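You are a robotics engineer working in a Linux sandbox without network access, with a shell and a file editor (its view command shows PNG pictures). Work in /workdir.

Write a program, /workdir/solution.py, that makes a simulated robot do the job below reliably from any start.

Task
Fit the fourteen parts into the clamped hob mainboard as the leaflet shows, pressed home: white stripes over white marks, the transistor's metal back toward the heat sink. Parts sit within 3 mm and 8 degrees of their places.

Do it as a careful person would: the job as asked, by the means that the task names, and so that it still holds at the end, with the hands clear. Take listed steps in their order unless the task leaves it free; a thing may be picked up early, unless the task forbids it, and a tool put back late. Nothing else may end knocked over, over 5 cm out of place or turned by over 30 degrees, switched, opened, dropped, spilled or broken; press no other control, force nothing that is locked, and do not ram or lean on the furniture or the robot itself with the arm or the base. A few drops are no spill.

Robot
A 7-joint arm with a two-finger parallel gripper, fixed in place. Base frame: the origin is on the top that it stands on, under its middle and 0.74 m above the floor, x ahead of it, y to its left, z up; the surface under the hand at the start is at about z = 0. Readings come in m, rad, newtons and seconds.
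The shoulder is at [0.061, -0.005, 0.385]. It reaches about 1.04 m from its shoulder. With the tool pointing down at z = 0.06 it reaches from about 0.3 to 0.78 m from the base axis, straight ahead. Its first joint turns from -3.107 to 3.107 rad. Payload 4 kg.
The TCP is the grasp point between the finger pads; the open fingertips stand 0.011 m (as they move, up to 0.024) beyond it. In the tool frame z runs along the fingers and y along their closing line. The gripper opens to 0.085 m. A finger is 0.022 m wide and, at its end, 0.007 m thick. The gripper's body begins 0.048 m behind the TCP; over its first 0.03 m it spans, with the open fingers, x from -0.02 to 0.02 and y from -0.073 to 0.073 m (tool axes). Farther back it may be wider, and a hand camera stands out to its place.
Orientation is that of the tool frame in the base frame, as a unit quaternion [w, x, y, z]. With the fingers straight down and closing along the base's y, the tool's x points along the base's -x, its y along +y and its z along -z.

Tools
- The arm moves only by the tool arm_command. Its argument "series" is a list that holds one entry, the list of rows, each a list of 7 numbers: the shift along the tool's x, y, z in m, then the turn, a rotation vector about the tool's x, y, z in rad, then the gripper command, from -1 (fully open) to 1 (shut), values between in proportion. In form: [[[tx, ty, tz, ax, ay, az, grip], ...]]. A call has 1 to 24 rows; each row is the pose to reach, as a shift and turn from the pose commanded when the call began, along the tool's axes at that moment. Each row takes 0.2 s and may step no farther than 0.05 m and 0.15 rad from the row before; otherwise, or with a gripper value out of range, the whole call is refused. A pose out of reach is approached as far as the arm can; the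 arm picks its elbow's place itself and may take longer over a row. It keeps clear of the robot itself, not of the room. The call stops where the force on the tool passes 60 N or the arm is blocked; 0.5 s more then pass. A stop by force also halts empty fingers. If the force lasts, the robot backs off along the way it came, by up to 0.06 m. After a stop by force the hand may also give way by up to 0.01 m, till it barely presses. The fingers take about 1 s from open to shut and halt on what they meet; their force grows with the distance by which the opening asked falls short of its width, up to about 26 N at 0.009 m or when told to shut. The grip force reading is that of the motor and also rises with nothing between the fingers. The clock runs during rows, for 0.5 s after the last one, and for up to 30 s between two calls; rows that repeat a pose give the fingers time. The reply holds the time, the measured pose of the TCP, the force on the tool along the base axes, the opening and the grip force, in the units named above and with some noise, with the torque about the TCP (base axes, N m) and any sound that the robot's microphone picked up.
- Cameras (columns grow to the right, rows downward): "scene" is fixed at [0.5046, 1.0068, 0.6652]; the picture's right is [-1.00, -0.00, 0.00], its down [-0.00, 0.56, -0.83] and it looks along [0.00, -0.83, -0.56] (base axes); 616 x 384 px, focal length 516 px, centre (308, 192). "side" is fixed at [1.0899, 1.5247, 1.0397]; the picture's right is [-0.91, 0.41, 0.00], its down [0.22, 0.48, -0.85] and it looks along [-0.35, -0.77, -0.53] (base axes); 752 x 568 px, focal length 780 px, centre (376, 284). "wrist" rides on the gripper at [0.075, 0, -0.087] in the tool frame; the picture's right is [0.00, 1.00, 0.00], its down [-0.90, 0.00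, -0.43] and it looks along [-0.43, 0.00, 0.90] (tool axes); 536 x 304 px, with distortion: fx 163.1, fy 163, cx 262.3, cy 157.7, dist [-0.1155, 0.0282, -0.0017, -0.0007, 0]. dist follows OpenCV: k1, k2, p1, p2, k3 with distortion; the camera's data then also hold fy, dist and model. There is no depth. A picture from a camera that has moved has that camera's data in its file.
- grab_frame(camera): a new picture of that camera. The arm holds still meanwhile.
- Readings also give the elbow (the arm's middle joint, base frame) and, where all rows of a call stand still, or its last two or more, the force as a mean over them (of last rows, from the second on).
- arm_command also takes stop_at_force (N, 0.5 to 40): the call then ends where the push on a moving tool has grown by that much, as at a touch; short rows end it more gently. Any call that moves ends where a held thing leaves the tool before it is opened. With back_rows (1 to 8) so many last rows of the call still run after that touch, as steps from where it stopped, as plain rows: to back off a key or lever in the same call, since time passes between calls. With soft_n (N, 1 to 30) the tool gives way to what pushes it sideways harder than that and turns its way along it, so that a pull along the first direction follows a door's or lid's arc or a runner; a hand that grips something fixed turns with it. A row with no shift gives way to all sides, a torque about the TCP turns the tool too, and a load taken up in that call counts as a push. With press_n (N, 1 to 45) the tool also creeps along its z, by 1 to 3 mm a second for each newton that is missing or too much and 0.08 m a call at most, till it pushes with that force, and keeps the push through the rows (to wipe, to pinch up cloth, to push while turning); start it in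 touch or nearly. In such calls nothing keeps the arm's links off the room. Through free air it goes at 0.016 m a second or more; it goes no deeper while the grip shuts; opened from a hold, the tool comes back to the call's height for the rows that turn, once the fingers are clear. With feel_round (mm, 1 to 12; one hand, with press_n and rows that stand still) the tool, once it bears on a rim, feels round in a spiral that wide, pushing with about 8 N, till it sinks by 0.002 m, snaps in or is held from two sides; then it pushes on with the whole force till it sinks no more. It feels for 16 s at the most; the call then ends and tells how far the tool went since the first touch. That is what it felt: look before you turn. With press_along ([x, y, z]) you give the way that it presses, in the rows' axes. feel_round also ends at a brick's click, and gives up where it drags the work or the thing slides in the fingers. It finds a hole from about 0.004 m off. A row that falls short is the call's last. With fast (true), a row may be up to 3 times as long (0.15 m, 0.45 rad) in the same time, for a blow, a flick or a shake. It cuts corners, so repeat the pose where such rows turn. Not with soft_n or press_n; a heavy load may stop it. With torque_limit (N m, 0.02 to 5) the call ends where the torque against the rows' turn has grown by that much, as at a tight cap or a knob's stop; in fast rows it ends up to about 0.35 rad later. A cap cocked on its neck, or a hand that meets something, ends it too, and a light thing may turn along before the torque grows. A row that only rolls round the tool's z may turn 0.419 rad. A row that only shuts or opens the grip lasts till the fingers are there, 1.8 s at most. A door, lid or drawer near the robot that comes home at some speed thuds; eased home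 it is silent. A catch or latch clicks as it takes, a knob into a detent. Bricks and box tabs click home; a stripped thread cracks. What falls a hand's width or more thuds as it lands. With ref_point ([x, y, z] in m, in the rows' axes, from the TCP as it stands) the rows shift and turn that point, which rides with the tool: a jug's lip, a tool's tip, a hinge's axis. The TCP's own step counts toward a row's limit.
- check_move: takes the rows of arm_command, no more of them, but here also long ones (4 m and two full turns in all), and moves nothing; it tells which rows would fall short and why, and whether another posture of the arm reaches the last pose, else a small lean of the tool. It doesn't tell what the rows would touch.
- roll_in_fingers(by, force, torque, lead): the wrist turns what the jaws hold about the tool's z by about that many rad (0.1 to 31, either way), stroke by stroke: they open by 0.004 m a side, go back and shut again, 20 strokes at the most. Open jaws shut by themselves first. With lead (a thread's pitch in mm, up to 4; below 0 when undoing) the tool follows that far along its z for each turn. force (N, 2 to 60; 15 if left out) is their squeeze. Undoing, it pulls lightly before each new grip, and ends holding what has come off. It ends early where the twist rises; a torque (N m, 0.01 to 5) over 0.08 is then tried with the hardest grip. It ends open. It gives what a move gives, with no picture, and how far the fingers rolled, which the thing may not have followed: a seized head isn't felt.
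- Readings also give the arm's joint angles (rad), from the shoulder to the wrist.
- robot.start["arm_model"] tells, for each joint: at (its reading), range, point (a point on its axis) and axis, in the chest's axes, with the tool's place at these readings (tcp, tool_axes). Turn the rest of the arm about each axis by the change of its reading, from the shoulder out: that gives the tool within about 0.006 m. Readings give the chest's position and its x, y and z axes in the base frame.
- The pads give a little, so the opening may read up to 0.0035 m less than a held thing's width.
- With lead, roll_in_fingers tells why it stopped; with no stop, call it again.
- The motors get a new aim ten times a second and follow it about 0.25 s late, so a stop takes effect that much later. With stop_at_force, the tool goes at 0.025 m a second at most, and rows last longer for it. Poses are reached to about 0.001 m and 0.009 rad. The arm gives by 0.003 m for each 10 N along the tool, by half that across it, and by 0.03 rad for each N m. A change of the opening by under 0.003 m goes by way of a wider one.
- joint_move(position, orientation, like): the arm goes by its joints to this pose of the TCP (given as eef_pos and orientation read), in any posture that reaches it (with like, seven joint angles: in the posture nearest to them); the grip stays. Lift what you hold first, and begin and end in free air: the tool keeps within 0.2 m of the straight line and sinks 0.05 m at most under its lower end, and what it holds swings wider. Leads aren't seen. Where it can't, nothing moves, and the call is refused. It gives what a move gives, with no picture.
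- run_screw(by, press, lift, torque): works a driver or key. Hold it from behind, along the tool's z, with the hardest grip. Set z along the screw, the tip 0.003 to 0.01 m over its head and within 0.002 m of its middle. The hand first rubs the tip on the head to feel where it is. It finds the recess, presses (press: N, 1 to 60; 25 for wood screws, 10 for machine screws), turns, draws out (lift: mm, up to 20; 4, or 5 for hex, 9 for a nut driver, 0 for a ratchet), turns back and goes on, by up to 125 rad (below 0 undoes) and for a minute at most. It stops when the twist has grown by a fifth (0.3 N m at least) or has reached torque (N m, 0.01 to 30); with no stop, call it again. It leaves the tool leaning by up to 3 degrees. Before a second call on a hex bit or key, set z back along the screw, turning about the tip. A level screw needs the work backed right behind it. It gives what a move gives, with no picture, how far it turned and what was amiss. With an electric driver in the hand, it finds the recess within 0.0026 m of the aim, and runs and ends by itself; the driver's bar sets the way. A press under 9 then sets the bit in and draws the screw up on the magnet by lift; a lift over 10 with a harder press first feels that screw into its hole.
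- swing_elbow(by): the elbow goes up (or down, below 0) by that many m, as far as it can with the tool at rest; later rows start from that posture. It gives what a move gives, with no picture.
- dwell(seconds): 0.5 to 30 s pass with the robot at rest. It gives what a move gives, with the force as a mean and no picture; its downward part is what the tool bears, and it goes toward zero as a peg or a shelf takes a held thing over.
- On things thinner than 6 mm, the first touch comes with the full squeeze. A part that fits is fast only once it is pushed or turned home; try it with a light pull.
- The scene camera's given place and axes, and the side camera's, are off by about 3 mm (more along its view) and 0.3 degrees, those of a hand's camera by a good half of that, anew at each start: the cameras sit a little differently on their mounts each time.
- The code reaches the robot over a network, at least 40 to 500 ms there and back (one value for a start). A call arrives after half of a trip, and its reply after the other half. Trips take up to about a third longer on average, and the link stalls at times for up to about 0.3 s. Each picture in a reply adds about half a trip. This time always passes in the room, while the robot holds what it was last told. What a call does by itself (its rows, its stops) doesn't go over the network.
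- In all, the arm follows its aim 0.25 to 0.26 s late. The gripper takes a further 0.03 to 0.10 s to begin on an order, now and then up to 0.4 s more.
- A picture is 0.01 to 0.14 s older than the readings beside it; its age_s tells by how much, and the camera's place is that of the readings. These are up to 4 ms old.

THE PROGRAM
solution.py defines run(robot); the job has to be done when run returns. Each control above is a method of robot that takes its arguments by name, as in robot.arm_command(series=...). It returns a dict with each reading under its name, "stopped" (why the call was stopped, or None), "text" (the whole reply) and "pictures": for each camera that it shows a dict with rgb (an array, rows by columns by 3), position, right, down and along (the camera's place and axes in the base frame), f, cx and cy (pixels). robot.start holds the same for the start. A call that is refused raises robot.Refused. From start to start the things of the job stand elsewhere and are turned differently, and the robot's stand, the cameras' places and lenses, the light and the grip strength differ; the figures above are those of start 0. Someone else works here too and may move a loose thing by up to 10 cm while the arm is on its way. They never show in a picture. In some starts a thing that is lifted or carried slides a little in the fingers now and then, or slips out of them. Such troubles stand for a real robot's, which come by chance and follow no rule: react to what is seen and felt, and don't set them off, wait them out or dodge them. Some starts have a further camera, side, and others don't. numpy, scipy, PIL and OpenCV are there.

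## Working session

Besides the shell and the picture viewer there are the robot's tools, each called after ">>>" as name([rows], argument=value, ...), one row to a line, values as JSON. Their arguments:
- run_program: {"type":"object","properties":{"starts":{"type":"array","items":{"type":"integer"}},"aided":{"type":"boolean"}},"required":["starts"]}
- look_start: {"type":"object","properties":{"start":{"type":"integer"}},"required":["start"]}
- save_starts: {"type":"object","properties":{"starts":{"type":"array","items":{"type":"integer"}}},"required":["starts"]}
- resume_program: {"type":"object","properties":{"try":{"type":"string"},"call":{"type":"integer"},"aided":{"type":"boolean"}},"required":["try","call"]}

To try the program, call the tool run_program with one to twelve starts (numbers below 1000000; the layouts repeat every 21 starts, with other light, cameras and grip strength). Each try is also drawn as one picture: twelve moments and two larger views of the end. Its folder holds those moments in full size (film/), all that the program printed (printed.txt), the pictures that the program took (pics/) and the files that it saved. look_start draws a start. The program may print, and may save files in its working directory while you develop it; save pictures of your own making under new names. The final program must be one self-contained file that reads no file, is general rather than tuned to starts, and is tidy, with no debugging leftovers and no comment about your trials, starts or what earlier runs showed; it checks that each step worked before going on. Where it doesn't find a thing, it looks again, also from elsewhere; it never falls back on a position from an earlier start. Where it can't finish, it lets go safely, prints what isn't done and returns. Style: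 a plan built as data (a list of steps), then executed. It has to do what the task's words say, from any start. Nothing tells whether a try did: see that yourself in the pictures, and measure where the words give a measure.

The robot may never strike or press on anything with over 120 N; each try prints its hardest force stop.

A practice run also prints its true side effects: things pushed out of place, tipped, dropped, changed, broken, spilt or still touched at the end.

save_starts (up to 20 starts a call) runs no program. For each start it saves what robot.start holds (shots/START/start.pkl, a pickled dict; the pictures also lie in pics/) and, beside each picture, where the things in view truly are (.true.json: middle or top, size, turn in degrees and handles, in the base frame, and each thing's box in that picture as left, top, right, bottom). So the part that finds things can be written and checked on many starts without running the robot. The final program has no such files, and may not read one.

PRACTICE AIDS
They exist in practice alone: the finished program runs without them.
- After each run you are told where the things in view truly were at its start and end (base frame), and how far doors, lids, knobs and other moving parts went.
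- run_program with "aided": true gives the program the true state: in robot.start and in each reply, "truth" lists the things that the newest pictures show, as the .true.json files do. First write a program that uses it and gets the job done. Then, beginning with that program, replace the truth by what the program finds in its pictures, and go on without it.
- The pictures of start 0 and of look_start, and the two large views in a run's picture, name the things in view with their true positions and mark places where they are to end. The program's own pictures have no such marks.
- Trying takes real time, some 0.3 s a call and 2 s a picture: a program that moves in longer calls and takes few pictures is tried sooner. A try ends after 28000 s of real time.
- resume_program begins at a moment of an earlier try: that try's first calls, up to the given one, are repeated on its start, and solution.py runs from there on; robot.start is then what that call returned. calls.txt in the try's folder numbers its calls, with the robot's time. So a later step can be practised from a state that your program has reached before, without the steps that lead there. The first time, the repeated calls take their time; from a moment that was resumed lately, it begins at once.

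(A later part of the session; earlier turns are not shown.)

```bash
cd /workdir && ls -la . src dev && cat build.sh && cat src/a_geom.py src/b_parts.py
```

```text
.:
total 88
drwxr-xr-x 10 agent agent  4096 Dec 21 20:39 .
drwxr-xr-x 22 root  root   4096 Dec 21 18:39 ..
-rwxr-xr-x  1 agent agent    94 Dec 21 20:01 build.sh
-rw-r--r--  1 agent agent     0 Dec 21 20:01 debug.txt
drwxr-xr-x  2 agent agent  4096 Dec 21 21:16 dev
drwxr-xr-x  3 agent agent  4096 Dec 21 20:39 old
drwxr-xr-x  2 agent agent  4096 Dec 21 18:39 pics
drwxr-xr-x 31 agent agent  4096 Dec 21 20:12 runs
drwxr-xr-x 42 agent agent  4096 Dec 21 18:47 shots
-rw-r--r--  1 agent agent 35284 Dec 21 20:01 solution.py
drwxr-xr-x  2 agent agent  4096 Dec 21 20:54 src
drwxr-xr-x  3 agent agent  4096 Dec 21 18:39 start0
-rw-r--r--  1 agent agent  1087 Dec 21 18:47 tab.py
-rw-r--r--  1 agent agent   264 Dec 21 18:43 up.py
drwxr-xr-x  2 agent agent  4096 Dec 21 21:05 v

dev:
total 136
drwxr-xr-x  2 agent agent  4096 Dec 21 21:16 .
drwxr-xr-x 10 agent agent  4096 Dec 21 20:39 ..
-rw-r--r--  1 agent agent  1062 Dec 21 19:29 b0.py
-rw-r--r--  1 agent agent  3158 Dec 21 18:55 ba0.py
-rw-r--r--  1 agent agent  4032 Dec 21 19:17 base.py
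-rw-r--r--  1 agent agent  4809 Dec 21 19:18 board.py
-rw-r--r--  1 agent agent   963 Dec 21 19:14 boards.pkl
-rw-r--r--  1 agent agent  1030 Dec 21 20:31 c1.py
-rw-r--r--  1 agent agent   613 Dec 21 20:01 dbg.py
-rw-r--r--  1 agent agent  1754 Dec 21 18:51 e1.py
-rw-r--r--  1 agent agent  3039 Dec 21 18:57 e2.py
-rw-r--r--  1 agent agent  2492 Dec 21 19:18 e3.py
-rw-r--r--  1 agent agent  1477 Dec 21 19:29 fake.py
-rw-r--r--  1 agent agent  2226 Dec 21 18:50 kin.py
-rw-r--r--  1 agent agent  3407 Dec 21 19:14 lay.py
-rw-r--r--  1 agent agent  2550 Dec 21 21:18 lib.py
-rw-r--r--  1 agent agent   858 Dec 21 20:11 m2.py
-rw-r--r--  1 agent agent   451 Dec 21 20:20 m3.py
-rw-r--r--  1 agent agent  1178 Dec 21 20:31 m4.py
-rw-r--r--  1 agent agent   649 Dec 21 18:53 mont.py
-rw-r--r--  1 agent agent  1032 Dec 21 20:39 o1.py
-rw-r--r--  1 agent agent   777 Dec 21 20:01 t.py
-rw-r--r--  1 agent agent   878 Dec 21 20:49 t1.py
-rw-r--r--  1 agent agent  2216 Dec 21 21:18 t2.py
-rw-r--r--  1 agent agent  1139 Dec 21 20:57 t2r.py
-rw-r--r--  1 agent agent  2220 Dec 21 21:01 t3.py
-rw-r--r--  1 agent agent  1218 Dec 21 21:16 t4.py
-rw-r--r--  1 agent agent   180 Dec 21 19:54 tags.py
-rw-r--r--  1 agent agent 14141 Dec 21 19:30 x1.py
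-rw-r--r--  1 agent agent  3719 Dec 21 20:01 x2.py

src:
total 76
drwxr-xr-x  2 agent agent  4096 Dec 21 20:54 .
drwxr-xr-x 10 agent agent  4096 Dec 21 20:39 ..
-rw-r--r--  1 agent agent  2231 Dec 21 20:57 a_geom.py
-rw-r--r--  1 agent agent 10341 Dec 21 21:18 b_parts.py
-rw-r--r--  1 agent agent  8287 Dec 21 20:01 c_arm.py
-rw-r--r--  1 agent agent  5912 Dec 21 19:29 d_world.py
-rw-r--r--  1 agent agent 11493 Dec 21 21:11 e_board.py
-rw-r--r--  1 agent agent  9884 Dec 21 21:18 f_sight.py
-rw-r--r--  1 agent agent  5614 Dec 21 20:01 g_travel.py
#!/bin/bash
cd /workdir; cat src/a_geom.py dev/dbg.py $(ls src/[b-g]_*.py) "$@" > solution.py
import functools
import itertools
from dataclasses import dataclass, field

import cv2
import numpy as np
from scipy.optimize import least_squares
from scipy.spatial import ConvexHull
from scipy.spatial.transform import Rotation

MM = 0.001
DEG = np.pi / 180
X, Y, Z = np.eye(3)


# ---------------------------------------------------------------- geometry

def unit(v):
    return np.asarray(v, float) / (np.linalg.norm(v) + 1e-12)


def turn(vector):
    return cv2.Rodrigues(np.asarray(vector, float))[0]


def turn_vector(R):
    return Rotation.from_matrix(R).as_rotvec()


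def wrap(angle):
    return (angle + np.pi) % (2 * np.pi) - np.pi


def frame(R=None, at=(0, 0, 0)):
    T = np.eye(4)
    T[:3, 3] = at
    if R is not None:
        T[:3, :3] = R
    return T


def inverse(T):
    return frame(T[:3, :3].T, -T[:3, :3].T @ T[:3, 3])


def apply(T, points):
    return np.asarray(points) @ T[:3, :3].T + T[:3, 3]


def shifted(T, by):
    return frame(T[:3, :3], T[:3, 3] + by)


def turned(T, vector, about):
    R = turn(vector)
    return frame(R @ T[:3, :3], about + R @ (T[:3, 3] - about))


def gap(A, B):
    """Distance and angle between two poses."""
    return np.linalg.norm(A[:3, 3] - B[:3, 3]), np.linalg.norm(turn_vector(A[:3, :3].T @ B[:3, :3]))


def between(A, B, s):
    R = A[:3, :3] @ turn(s * turn_vector(A[:3, :3].T @ B[:3, :3]))
    return frame(R, A[:3, 3] + s * (B[:3, 3] - A[:3, 3]))


def swing(a, b):
    """The smallest rotation that takes direction a to direction b."""
    axis = np.cross(a, b)
    angle = np.arctan2(np.linalg.norm(axis), np.dot(a, b))
    return turn(angle * unit(axis if angle < 3.1415 else np.cross(a, X if abs(a[0]) < 0.9 else Y)))


def lattice(*axes):
    return np.array(list(itertools.product(*axes)), float)


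def box_skin(low, high, step):
    """Points on the surface of a box."""
    points = lattice(*[np.linspace(a, b, int(np.ceil((b - a) / step)) + 1) for a, b in zip(low, high)])
    return points[(np.isclose(points, low) | np.isclose(points, high)).any(1)]


def tube_skin(radius, heights, count=14):
    angles = np.arange(count) * 2 * np.pi / count
    return np.array([[radius * np.cos(a), radius * np.sin(a), z] for z in heights for a in angles])



# ---------------------------------------------------------------- what things look like, in mm

PIN = 6 * MM
BOARD_SIZE = np.array([216, 133]) * MM
BOARD_TOP = 20 * MM
FOAM_SIZE = np.array([190, 146]) * MM
FOAM_TOP = 14 * MM
SHARP = ('black', 'brown', 'grey', 'white', 'yellow', 'green', 'blue', 'purple')


class Solid:
    """A convex prism of one paint: an outline across one axis, and its ends along that axis."""

    def __init__(self, paint, outline, low, high, axis=2):
        self.paint, self.ends = paint, np.array([low, high]) * MM
        self.outline = np.array(outline, float) * MM
        self.axes = np.eye(3)[[i for i in range(3) if i != axis] + [axis]]
        self.edges = np.roll(self.outline, -1, 0) - self.outline
        self.out = np.array([unit(edge[::-1] * (1, -1)) for edge in self.edges])
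        self.out *= np.sign(self.out[0] @ (self.outline[0] - self.outline.mean(0)))
        self.normals = np.vstack([np.c_[self.out, 0 * self.out[:, 0]], -Z, Z]) @ self.axes
        self.offsets = np.r_[(self.out * self.outline).sum(1), self.ends * (-1, 1)]
        self.corners = np.array([(*corner, end) for corner in self.outline for end in self.ends]) @ self.axes

    def patches(self, step):
        """Small pieces of the faces, and strips along their edges, as rows of middle and normal times area."""
        def spread(low, high):
            count = max(1, round(abs(high - low) / step))
            return low + (high - low) * (np.arange(count) + 0.5) / count

        def rows(flat, heights, normal, area):
            points = np.array([(*point, height) for point in flat for height in heights])
            return np.c_[points @ self.axes, np.tile(normal @ self.axes * area / len(points), (len(points), 1))]

        cap = lattice(*map(spread, self.outline.min(0), self.outline.max(0)))
        cap = cap[(cap @ self.out.T <= self.offsets[:-2]).all(1)]
        lids, heights, tall = list(zip(self.ends[:, None], (-Z, Z))), spread(*self.ends), np.ptp(self.ends)
        faces, strips = [rows(cap, end, way, cv2.contourArea(np.float32(self.outline))) for end, way in lids], []
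        for i, (corner, edge) in enumerate(zip(self.outline, self.edges)):
            length, out = np.linalg.norm(edge), np.r_[self.out[i], 0]
            line = corner + np.outer(spread(0, length), edge / length)
            faces.append(rows(line, heights, out, length * tall))
            strips += [rows(line, end, normal, length * MM) for end, way in lids for normal in (way, out)]
            if self.out[i] @ self.out[i - 1] < 0.8:
                strips += [rows([corner], heights, np.r_[self.out[k], 0], tall * MM) for k in (i, i - 1)]
        return [(self.paint, np.vstack(faces))] + [('edge', np.vstack(strips))] * (self.paint in SHARP)


def block(paint, length, width, low, high, x=0, y=0):
    return Solid(paint, np.array([(-1, -1), (1, -1), (1, 1), (-1, 1)]) * (length / 2, width / 2) + (x, y), low, high)


def arc(radius, start=0, end=337.5, count=16):
    angles = np.linspace(start, end, count) * DEG
    return radius * np.c_[np.cos(angles), np.sin(angles)]


class Thing:
    """Solids that move together."""

    def __init__(self, solids, pose=None):
        self.solids, self.pose = solids, pose
        self.normals = np.vstack([solid.normals for solid in solids]).astype(np.float32)
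        self.offsets = np.concatenate([solid.offsets for solid in solids]).astype(np.float32)
        self.starts = np.cumsum([0] + [len(solid.offsets) for solid in solids[:-1]])
        self.corners = np.vstack([solid.corners for solid in solids])
        self.centre = (self.corners.min(0) + self.corners.max(0)) / 2
        self.radius = np.linalg.norm(self.corners - self.centre, axis=1).max()

    def cast(self, eye, rays):
        """For rays from the eye, in the thing's own frame: how far along each it is met, by each solid."""
        along = self.normals @ rays.T.astype(np.float32) + np.float32(1e-12)
        reach = (self.offsets - self.normals @ eye.astype(np.float32))[:, None] / along
        enter = np.maximum.reduceat(np.where(along < 0, reach, -np.inf), self.starts)
        leave = np.minimum.reduceat(np.where(along < 0, np.inf, reach), self.starts)
        return np.where((enter < leave) & (enter > 0), enter, np.inf)


class Part(Thing):
    """A part's own frame has its origin under the body's middle, z up and x along the board when it is fitted."""

    def __init__(self, name, seat, pins, solids, shape='box', turns=(0, 180)):
        self.name, self.shape, self.turns, self.fitted = name, shape, turns, False
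        self.seat = np.r_[np.array(seat) * MM, 0]
        body = np.vstack([solid.corners for solid in solids])
        self.size = np.r_[2 * np.abs(body[:, :2]).max(0), body[:, 2].max()]
        self.middle = Z * self.size[2] / 2
        pins = [np.append(pin, 0)[:2] for pin in pins]
        self.pins = np.array([(*pin, 0) for pin in pins]).reshape(-1, 3) * MM
        super().__init__(solids + [block('pin', 0.6, 0.6, -PIN / MM, -0.5, *pin) for pin in pins])
        self.paints = sorted({'edge'} | {solid.paint for solid in self.solids})
        self.fine, self.coarse = self.surface(self.radius / 14), self.surface(self.radius / 6)
        self.hull = self.corners[ConvexHull(self.corners).vertices]
        self.skin = np.vstack([self.coarse[0][::4], self.hull])
        self.rests = self.balances()

    def balances(self):
        """The directions in the part's frame that may point up when it lies still on a level surface."""
        planes = ConvexHull(self.hull).equations
        normals, heights = planes[:, :3], -planes[:, :3] @ self.middle - planes[:, 3]
        steady = ((normals * heights[:, None]) @ normals.T - heights < 1e-5).all(1)
        ups = [Z] if self.shape == 'rod' else [Z, -Z, Y, X] if self.shape == 'can' else [Z, -Z]
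        for up in -normals[steady][np.argsort(heights[steady])] if self.shape != 'rod' else ():
            if all((turn(angle * DEG * Z) @ up) @ other < 0.9 for angle in self.turns for other in ups):
                ups.append(up)
        return ups

    def surface(self, step):
        """The middles, the normals times the areas, and the paints' numbers of patches that cover the part."""
        patches = [item for solid in self.solids for item in solid.patches(step)]
        paints = np.concatenate([[self.paints.index(paint)] * len(rows) for paint, rows in patches])
        points, areas = np.hsplit(np.vstack([rows for _, rows in patches]).astype(np.float32), 2)
        outside = points + 0.02 * MM * areas / np.linalg.norm(areas, axis=1, keepdims=True)
        bare = np.maximum.reduceat(outside @ self.normals.T - self.offsets, self.starts, 1).min(1) > 0
        return points[bare], areas[bare], paints[bare]


def printed_box(paint, length, width, height):
    return [block(paint, length, width, 0, height), block('print', 0.65 * length, 4.5, height - 0.1, height + 0.05)]


def can_capacitor(paint, radius, height):
    stripe = np.vstack([arc(radius + 0.3, 148, 212, 4), [(-0.62 * radius, -0.3 * radius), (-0.62 * radius, 0.3 * radius)]])
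    return [Solid(paint, arc(radius), 0, height), Solid('white', stripe, 3, height + 0.05),
            Solid('any', arc(0.6 * radius), 1, height + 0.1)]


def parts_list():
    """The parts in the leaflet's order, with their seats on the board."""
    return [
        Part('heat sink', (-56, 42), (-28, 28),
             [block('metal', 80, 28, 0, 5)] + [block(*fin, x) for x in np.linspace(-39.2, 39.2, 13)
                                               for fin in (('metal', 1.6, 27.8, 4, 31.9), ('ridge', 0.8, 28, 5, 32))]),
        Part('transistor', (-82, 23), (-5.4, 0, 5.4),
             [block('black', 16, 3.6, 0, 21, y=-0.7), block('any', 15.5, 1.4, 0, 20.9, y=1.8), block('ridge', 15, 0.6, 20, 21, y=1.8)], turns=(0,)),
        Part('rectifier', (-36, 23), (-12.5, -2.5, 5, 12.5),
             [Solid('brown', [(-15, 0), (15, 0), (15, 20), (-10, 20), (-15, 15)], -2.5, 2.5, 1)], turns=(0,)),
        Part('black capacitor', (80, 42), (-15, 15), printed_box('black', 36, 17, 28)),
        Part('ring choke', (24, 42), (-8, 8),
             [block('black', 26, 14, 0, 3), Solid('copper', arc(16.5) + (0, 19.5), -4.5, 4.5, 1),
              Solid('copper', arc(13.5) + (0, 19.5), -7.9, 7.9, 1), Solid('any', arc(7) + (0, 19.5), -8, 8, 1)], 'ring'),
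        Part('transformer', (78, 0), ((-6, -6), (6, -6), (-6, 6), (6, 6)),
             [block('black', 17, 17, 0, 2), block('black', 21, 7, 2, 21), block('red', 13.5, 19, 3.5, 18)]),
        Part('grey capacitor', (20, 0), (-13, 13), printed_box('grey', 32, 19, 30)),
        Part('control card', (-58, -6), (-12, 5, 12),
             [block('black', 30, 4, 0, 4), block('green', 40, 1.6, 4, 28), block('black', 18, 2, 11, 21, -5, -1.8),
              block('any', 10, 0.4, 9, 23, 11, -1)], turns=(0,)),
        Part('relay', (4, -42), (-6, 6), printed_box('white', 19, 16, 16)),
        Part('yellow capacitor', (-34, -42), (-10.5, 10.5), printed_box('yellow', 27, 13, 22)),
        Part('fuse', (-82, -42), (), [Solid(paint, arc(3.15, 0, 330, 12) + (0, 3.15), low, high, 0) for paint, low, high in
                                      (('metal', -16, -10), ('white', -10, 10), ('metal', 10, 16))], 'rod'),
        Part('buzzer', (93, -42), (-5, 5), [Solid('black', arc(8), 0, 14), Solid('brass', arc(1.9), 1, 14.05)], 'can'),
        Part('purple can', (64, -42), (-2.5, 2.5), can_capacitor('purple', 6, 21), 'can', turns=(0,)),
        Part('blue can', (36, -42), (-3.75, 3.75), can_capacitor('blue', 7.5, 25), 'can', turns=(0,)),
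    ]


def board_solids():
    return [block('black', 248, 144, -20, -2), block('orange', 216, 133, -2, 0),
            *[block('any', 14, 14, -2, 3, x) for x in (-112, 112)], *[block('any', 7, 10, 0, 11, x, -42) for x in (-94, -70)]]


def hand_solids(width):
    """Generous bounds of what the hand hides from its camera."""
    tip, inner = fingertip(width) / MM, width / 2 / MM
    fingers = [block('any', length, thick + 1, tip - 40, tip - short, y=side * (inner + back + thick / 2))
               for side in (-1, 1) for length, thick, back, short in ((23, 7, 0, -0.5), (16, 7, 7, 6))]
    return fingers + [Solid('any', [(-inner - 17, tip - 33), (inner + 17, tip - 33), (85, -66), (85, -80), (-85, -80), (-85, -66)],
                            -20, 20, 0)]
```

```bash
cd /workdir && cat src/c_arm.py src/d_world.py src/g_travel.py
```

```text
# ---------------------------------------------------------------- the arm

STROKE = 0.085
LOOK_OPENING = 0.02
DOWNWARD = np.diag([1.0, -1.0, -1.0])


def fingertip(width):
    """How far the fingertips stand beyond the TCP at this opening."""
    link = 0.05715
    return 0.011 + link * (np.sqrt(1 - (width / 2 / link - 0.1045) ** 2) - 0.769)


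def grip_for(opening):
    return float(np.clip(1 - 2 * opening / STROKE, -1, 1))


class Kinematics:
    def __init__(self, start):
        model, chest = start['arm_model'], np.array(start['chest position'])
        self.zero, self.limits = np.array(model['at']), np.array(model['range'])
        self.points = np.array(model['point']) + chest
        self.axes = np.array([unit(axis) for axis in model['axis']])
        self.tool = frame(Rotation.from_matrix(np.array(model['tool_axes']).T).as_matrix(), model['tcp'] + chest)
        self.skew = np.array([np.cross(np.eye(3), axis) for axis in self.axes])
        tool, points, _ = self.forward(np.zeros(7))
        self.shoulder = np.array([*points[0, :2], points[1, 2]])
        self.upper, self.lower, self.hand = np.diff([*points[[1, 3, 5], 2], tool[2, 3]])

    def forward(self, joints):
        delta = (np.asarray(joints) - self.zero)[:, None, None]
        turns = np.eye(3) + np.sin(delta) * self.skew + (1 - np.cos(delta)) * self.skew @ self.skew
        R, t, points, axes = np.eye(3), np.zeros(3), np.empty((7, 3)), np.empty((7, 3))
        for i in range(7):
            points[i], axes[i] = R @ self.points[i] + t, R @ self.axes[i]
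            R = R @ turns[i]
            t = points[i] - R @ self.points[i]
        return frame(R, t) @ self.tool, points, axes

    def margin(self, joints):
        return np.minimum(joints - self.limits[:, 0], self.limits[:, 1] - joints).min(-1)

    def postures(self, T):
        """Postures with the elbow up that put the tool at T, as (ease, joints), the easiest first."""
        reach = T[:3, 3] - self.hand * T[:3, 2] - self.shoulder
        length = np.linalg.norm(reach)
        if not 0.262 < length < self.upper + self.lower - 0.012 or np.hypot(*reach[:2]) < 0.15:
            return []
        ahead = reach / length
        up = unit(Z - ahead * ahead[2])
        cosine = (self.upper ** 2 + length ** 2 - self.lower ** 2) / (2 * self.upper * length)
        found = []
        for swivel in (0, 0.35, -0.35, 0.7, -0.7):
            arm = cosine * ahead + np.sqrt(1 - cosine ** 2) * turn(swivel * ahead) @ up
            forearm = (reach - self.upper * arm) / self.lower
            j1, j2 = np.arctan2(arm[1], arm[0]), np.arccos(arm[2])
            R = turn(j1 * Z) @ turn(j2 * Y)
            x, y, z = R.T @ forearm
            j3, j4 = -np.arctan2(y, x), np.arccos(np.clip(z, -1, 1))
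            W = (R @ turn(-j3 * Z) @ turn(j4 * Y)).T @ T[:3, :3] @ np.diag([-1, -1, 1])
            for side in (1, -1):
                j5, j6 = -np.arctan2(side * W[1, 2], side * W[0, 2]), side * np.arccos(np.clip(W[2, 2], -1, 1))
                j7 = -np.arctan2(side * W[2, 1], -side * W[2, 0])
                joints = np.array([j1, j2, j3, j4, j5, j6, j7])
                room = self.margin(joints)
                if room > 0.08 and abs(j5) < 2.1:
                    found.append((min(room, 0.5) - 0.3 * abs(swivel) - 0.03 * abs(j5), joints))
        return sorted(found, key=lambda item: -item[0])

    def track(self, joints, poses):
        """The posture in which the least joint motion through these poses ends, or None if it meets a limit."""
        for T in poses:
            for _ in range(6):
                tool, points, axes = self.forward(joints)
                miss = np.r_[T[:3, 3] - tool[:3, 3], 0.3 * cv2.Rodrigues(T[:3, :3] @ tool[:3, :3].T)[0].ravel()]
                if np.linalg.norm(miss) < 2 * MM:
                    break
                jacobian = np.vstack([np.cross(axes, tool[:3, 3] - points).T, 0.3 * axes.T])
                step = jacobian.T @ np.linalg.solve(jacobian @ jacobian.T + 1e-4 * np.eye(6), miss)
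                joints = joints + step * min(1, 0.25 / np.abs(step).max())
            if self.margin(joints) < 0.04 or np.linalg.norm(miss) > 5 * MM or points[3, 2] < 0.36:
                return None
        return joints

    def ease(self, T):
        found = self.postures(T)
        return found[0][0] if found else -np.inf

    def bearing(self, T):
        """A pose as azimuth, radius, height, lean and roll about the arm's column."""
        x, y = T[:2, 3] - self.shoulder[:2]
        azimuth = np.arctan2(y, x)
        R = turn(-azimuth * Z) @ T[:3, :3]
        lean = swing(-Z, R[:, 2])
        level = lean.T @ R
        return np.array([azimuth, np.hypot(x, y), T[2, 3], *turn_vector(lean)[:2], np.arctan2(level[1, 0], level[0, 0])])

    def pose(self, bearing):
        azimuth, radius, height, lean_x, lean_y, roll = bearing
        R = turn(azimuth * Z) @ turn([lean_x, lean_y, 0]) @ turn(roll * Z) @ DOWNWARD
        return frame(R, [*(self.shoulder[:2] + radius * np.array([np.cos(azimuth), np.sin(azimuth)])), height])


class Arm:
    def __init__(self, robot):
        self.robot, self.kinematics, self.grip = robot, Kinematics(robot.start), -1.0
        self.read(robot.start)
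        self.aim = self.pose

    def read(self, reply):
        w, x, y, z = reply['orientation']
        self.pose = frame(Rotation.from_quat([x, y, z, w]).as_matrix(), reply['eef_pos'])
        self.joints, self.force = np.array(reply['joint angles']), np.array(reply['force'])
        self.width, self.stopped, self.reply = reply['width'], reply['stopped'], reply

    def rows(self, poses, grips):
        steps = [inverse(self.aim) @ T for T in poses]
        return [[*map(float, S[:3, 3]), *map(float, turn_vector(S[:3, :3])), float(g)] for S, g in zip(steps, grips)]

    def follow(self, poses, grips=None, **options):
        """Run the tool through these poses; tells whether it got to the last one."""
        grips = [self.grip] * len(poses) if grips is None else grips
        for i in range(0, len(poses), 22):
            batch = poses[i:i + 22]
            self.read(self.robot.arm_command(series=[self.rows(batch, grips[i:i + 22])], **options))
            self.aim, self.grip = batch[-1], grips[i + len(batch) - 1]
            short = 'out of reach' in self.reply['text']
            if self.stopped or short or 'press_n' in options:
                self.aim = self.pose
            if self.stopped or short:
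                return False
        return True

    def line(self, start, end, step=0.045, angle=0.13):
        distance, turning = gap(start, end)
        count = max(1, int(np.ceil(max(distance / step, turning / angle))))
        return [between(start, end, (k + 1) / count) for k in range(count)]

    def move(self, T, step=0.045, rest=1, **options):
        return self.follow(self.line(self.aim, T, step) + [T] * rest, **options)

    def open_to(self, width, wait=0):
        self.follow([self.aim] * (1 + wait), [grip_for(width)] * (1 + wait))

    def rest(self):
        """Wait until the tool has caught up with its aim."""
        for _ in range(3):
            before = self.pose
            if gap(before, self.aim)[0] < 1.8 * MM:
                return
            self.follow([self.aim])
            if gap(before, self.pose)[0] < 0.5 * MM:
                break
        if gap(self.pose, self.aim)[0] > 2.5 * MM:
            self.aim = self.pose

    def settle(self, T, within=0.5 * MM, tries=3):
        """Trim the aim until the measured pose is T."""
        for _ in range(tries):
            miss = T[:3, 3] - self.pose[:3, 3]
            twist = turn_vector(T[:3, :3] @ self.pose[:3, :3].T)
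            if np.linalg.norm(miss) < within and np.linalg.norm(twist) < 0.005:
                break
            self.move(frame(turn(twist) @ self.aim[:3, :3], self.aim[:3, 3] + 0.8 * miss))

    def jump(self, T, joints):
        x, y, z, w = map(float, Rotation.from_matrix(T[:3, :3]).as_quat())
        try:
            self.read(self.robot.joint_move(position=T[:3, 3].tolist(), orientation=[w, x, y, z], like=joints.tolist()))
        except self.robot.Refused:
            return False
        self.aim = self.pose
        return not self.stopped

    def lift_elbow(self):
        self.read(self.robot.swing_elbow(by=0.25))


# ---------------------------------------------------------------- keeping clear, and choosing grips

PAD = 22 * MM
HAND = np.vstack([box_skin((-20, -38, -100), (20, 38, -48), 13), tube_skin(39, (-100, -120, -140)),
                  tube_skin(48, np.arange(-160, -400, -30)), box_skin((-56, -19, -124), (-33, 19, -83), 13),
                  box_skin((40, -46, -173), (83, 46, -144), 23),
                  [(x, y, z) for x, z in ((62, -93), (74, -88), (86, -83), (98, -107), (74, -118), (50, -110))
                   for y in (-14, 0, 14)]]) * MM
FINGER = np.vstack([lattice(np.linspace(-11, 11, 7), (0, 3.3, 6.7), (0, -4, -9, -16, -26, -37)),
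                    lattice((-7.5, 0, 7.5), (10, 13.7), (-6.5, -12, -18, -25, -32)),
                    [(x, y, z) for x in (-17, -6, 6, 17) for y, z in ((8, -39), (17, -39), (24, -43), (31, -48),
                                                                     (36, -56), (36, -70), (36, -85))]]) * MM


def finger_points(width):
    points = FINGER + [0, width / 2, fingertip(width)]
    return np.vstack([points, points * [1, -1, 1]])


class Obstacles:
    """The table and a set of boxes, each given as its pose and half size."""

    def __init__(self, boxes, table):
        self.table = table
        self.back = np.array([inverse(T) for T, _ in boxes]).reshape(-1, 4, 4)
        self.half = np.array([half for _, half in boxes]).reshape(-1, 3)

    def distances(self, points, which=slice(None)):
        back = self.back[which]
        over = np.abs(points @ back[:, :3, :3].transpose(0, 2, 1) + back[:, None, :3, 3]) - self.half[which, None]
        return np.sqrt((np.maximum(over, 0) ** 2).sum(-1)) + np.minimum(over.max(-1), 0)

    def clearance(self, points, enough=0.03):
        middle = (points.min(0) + points.max(0)) / 2
        near = self.distances(middle[None])[:, 0] < np.linalg.norm(points.max(0) - middle) + enough
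        return min(enough, points[:, 2].min() - self.table, self.distances(points, near).min(initial=1))

    def shortfall(self, T, widths, fingers, body):
        """By how much the hand at T lacks these clearances at these openings; at most zero if it is clear."""
        lack = fingers - self.clearance(apply(T, np.vstack([finger_points(w) for w in widths])), fingers + 0.01)
        return max(lack, body - self.clearance(apply(T, HAND), body + 0.01))


@dataclass
class Grip:
    """The tool's pose in the part's frame."""
    hand: np.ndarray
    width: float
    hold: float


def contact_patch(part, axis):
    """Points of the part's middle section that pads closing along this axis would bear on, and the width there."""
    x, y, z = (np.linspace(-s / 2, s / 2, int(s / (1.3 * MM)) + 2) for s in part.size)
    line = np.linspace(-0.7, 0.7, 2) * MM
    if part.shape == 'can' and abs(axis[2]) < 0.5:
        return part.middle + lattice(line, z) @ np.stack([np.cross(Z, axis), Z]), part.size[0]
    if part.shape == 'rod':
        return part.middle + lattice(line, x) @ np.stack([np.cross(X, axis), X]), part.size[1]
    along = np.argmax(np.abs(axis))
    points = lattice(*[[0] if i == along else values for i, values in enumerate((x, y, z))])
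    if part.shape == 'ring' and along == 0:
        points = lattice([0], y, (part.size[2] - part.size[0]) / 2 + np.linspace(-2, 2, 4) * MM)
    return part.middle + points, part.size[along]


def closing_axes(part, pose):
    """Directions in the part's frame along which the fingers may close, as it lies."""
    up = pose[2, :3]
    if part.shape == 'rod':
        return [unit(np.cross(X, up))]
    if part.shape == 'can' and abs(up[2]) < 0.95:
        return [unit(np.cross(Z, up))] + [Z] * int(abs(up[2]) < 0.3)
    if part.shape == 'can':
        return [turn(angle * Z) @ X for angle in np.arange(0, 180, 30) * DEG]
    return [axis for axis in (X, Y, Z) if abs(axis @ up) < 0.62]


def best_grip(part, axes, places, least):
    """The firmest grip with these tool axes that is clear at each place (pose, obstacles, play, clearance)."""
    patch, width = contact_patch(part, axes[:, 1])
    flat = (patch - part.middle) @ axes[:, [0, 2]]
    step = 1.0 * MM
    span = np.abs(flat[:, 0]).max() + 8 * MM
    tips = lattice(np.arange(-int(span / step), int(span / step) + 1) * step,
                   np.arange(flat[:, 1].min() + 2 * MM, min(flat[:, 1].max() + 6 * MM, flat[:, 1].min() + 0.03), step))
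    inside = np.minimum(PAD / 2 - np.abs(flat[:, 0] - tips[:, :1]), tips[:, 1:] - flat[:, 1])
    cover = np.clip(inside / (2 * MM), 0, 1)
    weight = cover.sum(1) + 1e-9
    centre = cover @ flat / weight[:, None]
    spread = np.sqrt(np.maximum(cover @ (flat ** 2).sum(1) / weight - (centre ** 2).sum(1), 0))
    lever = np.linalg.norm((centre @ axes[:, [0, 2]].T)[:, :2], axis=1)
    hold = 5 * np.tanh(spread / (5 * MM)) - 0.12 * lever / MM - 0.03 * np.abs(centre[:, 0] - tips[:, 0]) / MM
    hold -= 0.02 * (tips[:, 1] - flat[:, 1].min()) / MM
    hold[spread < least] = -np.inf
    while np.isfinite(hold.max()):
        i = np.argmax(hold)
        hand = frame(axes, part.middle + axes @ [tips[i, 0], 0, tips[i, 1] - fingertip(width)])
        for pose, obstacles, play, clear in places:
            lack = obstacles.shortfall(pose @ hand, (width, min(width + 2 * play, STROKE)), clear, clear + 4 * MM)
            if lack > 0:
                hold[np.linalg.norm(tips - tips[i], axis=1) < max(lack, step / 2)] = -np.inf
                break
        else:
            return Grip(hand, width, hold[i])
    return None


def tool_axes(part, pose, tilts):
    """Tool axes in the part's frame for each way to close on it, with the fingers tilted by these angles."""
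    for axis in closing_axes(part, pose):
        down = unit(axis * (axis @ pose[2, :3]) - pose[2, :3])
        for y, tilt in itertools.product((axis, -axis), tilts):
            z = turn(tilt * DEG * y) @ down
            yield np.stack([np.cross(y, z), y, z], 1), tilt


# ---------------------------------------------------------------- travelling and looking

def route(arm, goal, joints, obstacles, points):
    """Tool poses from the arm's aim up, across and down to the goal, turning as the joints would on the way there."""
    kinematics = arm.kinematics
    start, end = kinematics.bearing(arm.aim), kinematics.bearing(goal)

    def attitude(share):
        T = kinematics.forward(arm.joints + share * (joints - arm.joints))[0]
        return turn(-kinematics.bearing(T)[0] * Z) @ T[:3, :3]

    first, last = (turn_vector(attitude(share).T @ turn(-bearing[0] * Z) @ T[:3, :3])
                   for share, bearing, T in ((0, start, arm.aim), (1, end, goal)))
    length = max(gap(arm.aim, goal)[0], 0.2 * np.abs(joints - arm.joints).max())
    shares, path = np.linspace(0, 1, 3 + int(length / 0.015)), []
    for share in shares:
        bearing = start + share * (end - start)
        T = kinematics.pose(bearing)
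        T[:3, :3] = turn(bearing[0] * Z) @ attitude(share) @ turn(first + share * (last - first))
        margin = min(0.03, 0.009 + 0.4 * length * min(share, 1 - share))
        while T[2, 3] < 0.5 and (lack := margin - obstacles.clearance(apply(T, points), 0.04)) > 0:
            T[2, 3] += max(lack, 4 * MM)
        path.append(T)
    heights = np.array([T[2, 3] for T in path])
    for i, T in enumerate(path):
        T[2, 3] = (heights - 0.015 * np.maximum(np.abs(np.arange(len(path)) - i) - 2, 0)).max()
    poses = [arm.aim]
    if path[0][2, 3] > arm.aim[2, 3] + MM:
        poses += arm.line(arm.aim, path[0], 0.02) + [path[0]]
    for T, ahead in zip(path[1:], path[2:] + [None]):
        if ahead is None or len(arm.line(poses[-1], ahead, 0.04)) > 1:
            poses += arm.line(poses[-1], T, 0.04)
    if path[-1][2, 3] > goal[2, 3] + MM:
        poses += [path[-1]] * 2 + arm.line(path[-1], goal, 0.015)
    return poses[1:] + [goal] * 2


def travel(arm, goal, obstacles, opening=None, load=()):
    """Take the tool to the goal clear of the obstacles, setting the opening on the way; tells whether it is there."""
    kinematics = arm.kinematics
    openings = [arm.width] + [opening] * (opening is not None)
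    points = np.vstack([HAND, *map(finger_points, openings), np.reshape(load, (-1, 3))])
    grip = arm.grip if opening is None else grip_for(opening)
    for remedy in ('none', 'elbow', 'joints', 'joints'):
        postures = kinematics.postures(goal)
        if not postures:
            return False
        if remedy != 'none':
            arm.move(shifted(arm.aim, Z * max(0, 0.12 - arm.aim[2, 3])))
            arm.lift_elbow()
        if remedy == 'joints':
            arm.move(shifted(arm.aim, Z * max(0, 0.3 - arm.aim[2, 3])))
            bearing = kinematics.bearing(goal)
            above = kinematics.pose([bearing[0], 0.48, 0.3, 0, 0, np.clip(postures[0][1][6], -2, 2)])
            arm.jump(above, kinematics.postures(above)[0][1])
        best = None
        for _, joints in sorted(postures, key=lambda item: np.linalg.norm(item[1] - arm.joints) - 6 * item[0])[:5]:
            poses = route(arm, goal, joints, obstacles, points)
            reached = kinematics.track(arm.joints, poses)
            if reached is not None and abs(reached[4]) < 2.3 and kinematics.margin(reached) > 0.1:
                best = poses
                break
        debug('travel', remedy, best and len(best), arm.joints.round(2), joints.round(2), best and reached.round(2))
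        if best is None:
            continue
        early = next((i for i in range(1, len(best)) if np.array_equal(best[i], best[i - 1])), 0)
        early = early if np.allclose(best[early][:2], arm.aim[:2], atol=1e-4) and early < len(best) - 2 else 0
        arrived = arm.follow(best, [arm.grip] * early + [grip] * (len(best) - early))
        debug('   ->', arrived, arm.joints.round(2), np.round(gap(arm.pose, goal), 4), arm.stopped)
        if arrived:
            arm.rest()
            return True
        if arm.stopped:
            return False
    return False


def viewpoint(arm, camera, target, direction, radius, distances, obstacles):
    """A tool pose from which the hand camera sees this ball from about that direction, as close as may be."""
    options = []
    ways = [unit(turn(swerve * Z) @ direction + steeper * Z)
            for swerve in (0, 0.5, -0.5) for steeper in (0, 0.6, 2)]
    if direction[2] > 0.95:
        ways = [direction] + [unit(Z + lean * turn(angle * Z) @ X) for angle in np.arange(8) * np.pi / 4 for lean in (0.3, 0.7)]
    for yaw, pitch in lattice(np.arange(16) * np.pi / 8, np.array([-15, 0, 18, 34]) * DEG):
        R = turn(yaw * Z) @ turn(pitch * Y) @ DOWNWARD
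        effort = 0.12 * gap(frame(R), arm.aim)[1]
        for way in ways:
            x, y, z = -way @ R @ camera[:3, :3]
            for distance in distances:
                extent = radius / distance
                if z > 0.5 and abs(x / z) < min(0.8, 1.6 - extent) and extent - 1.0 < y / z < 0.06 - extent:
                    cost = np.log(distance) + 1.2 * np.arccos(min(way @ direction, 1)) + effort + 0.2 * abs(x / z)
                    options.append((cost, R, target + distance * way))
    sight, fingers = np.linspace(0.25, 1, 12)[:, None], np.array([arm.width, LOOK_OPENING])
    for _, R, eye in sorted(options, key=lambda option: option[0]):
        T = frame(R, eye - R @ camera[:3, 3])
        if arm.kinematics.ease(T) > 0.15 and obstacles.shortfall(T, fingers[1:], 0.011, 0.016) <= 0 \
                and obstacles.clearance(target + sight * (eye - target) + 0.004 * Z) > -0.002:
            return T
    return None
```

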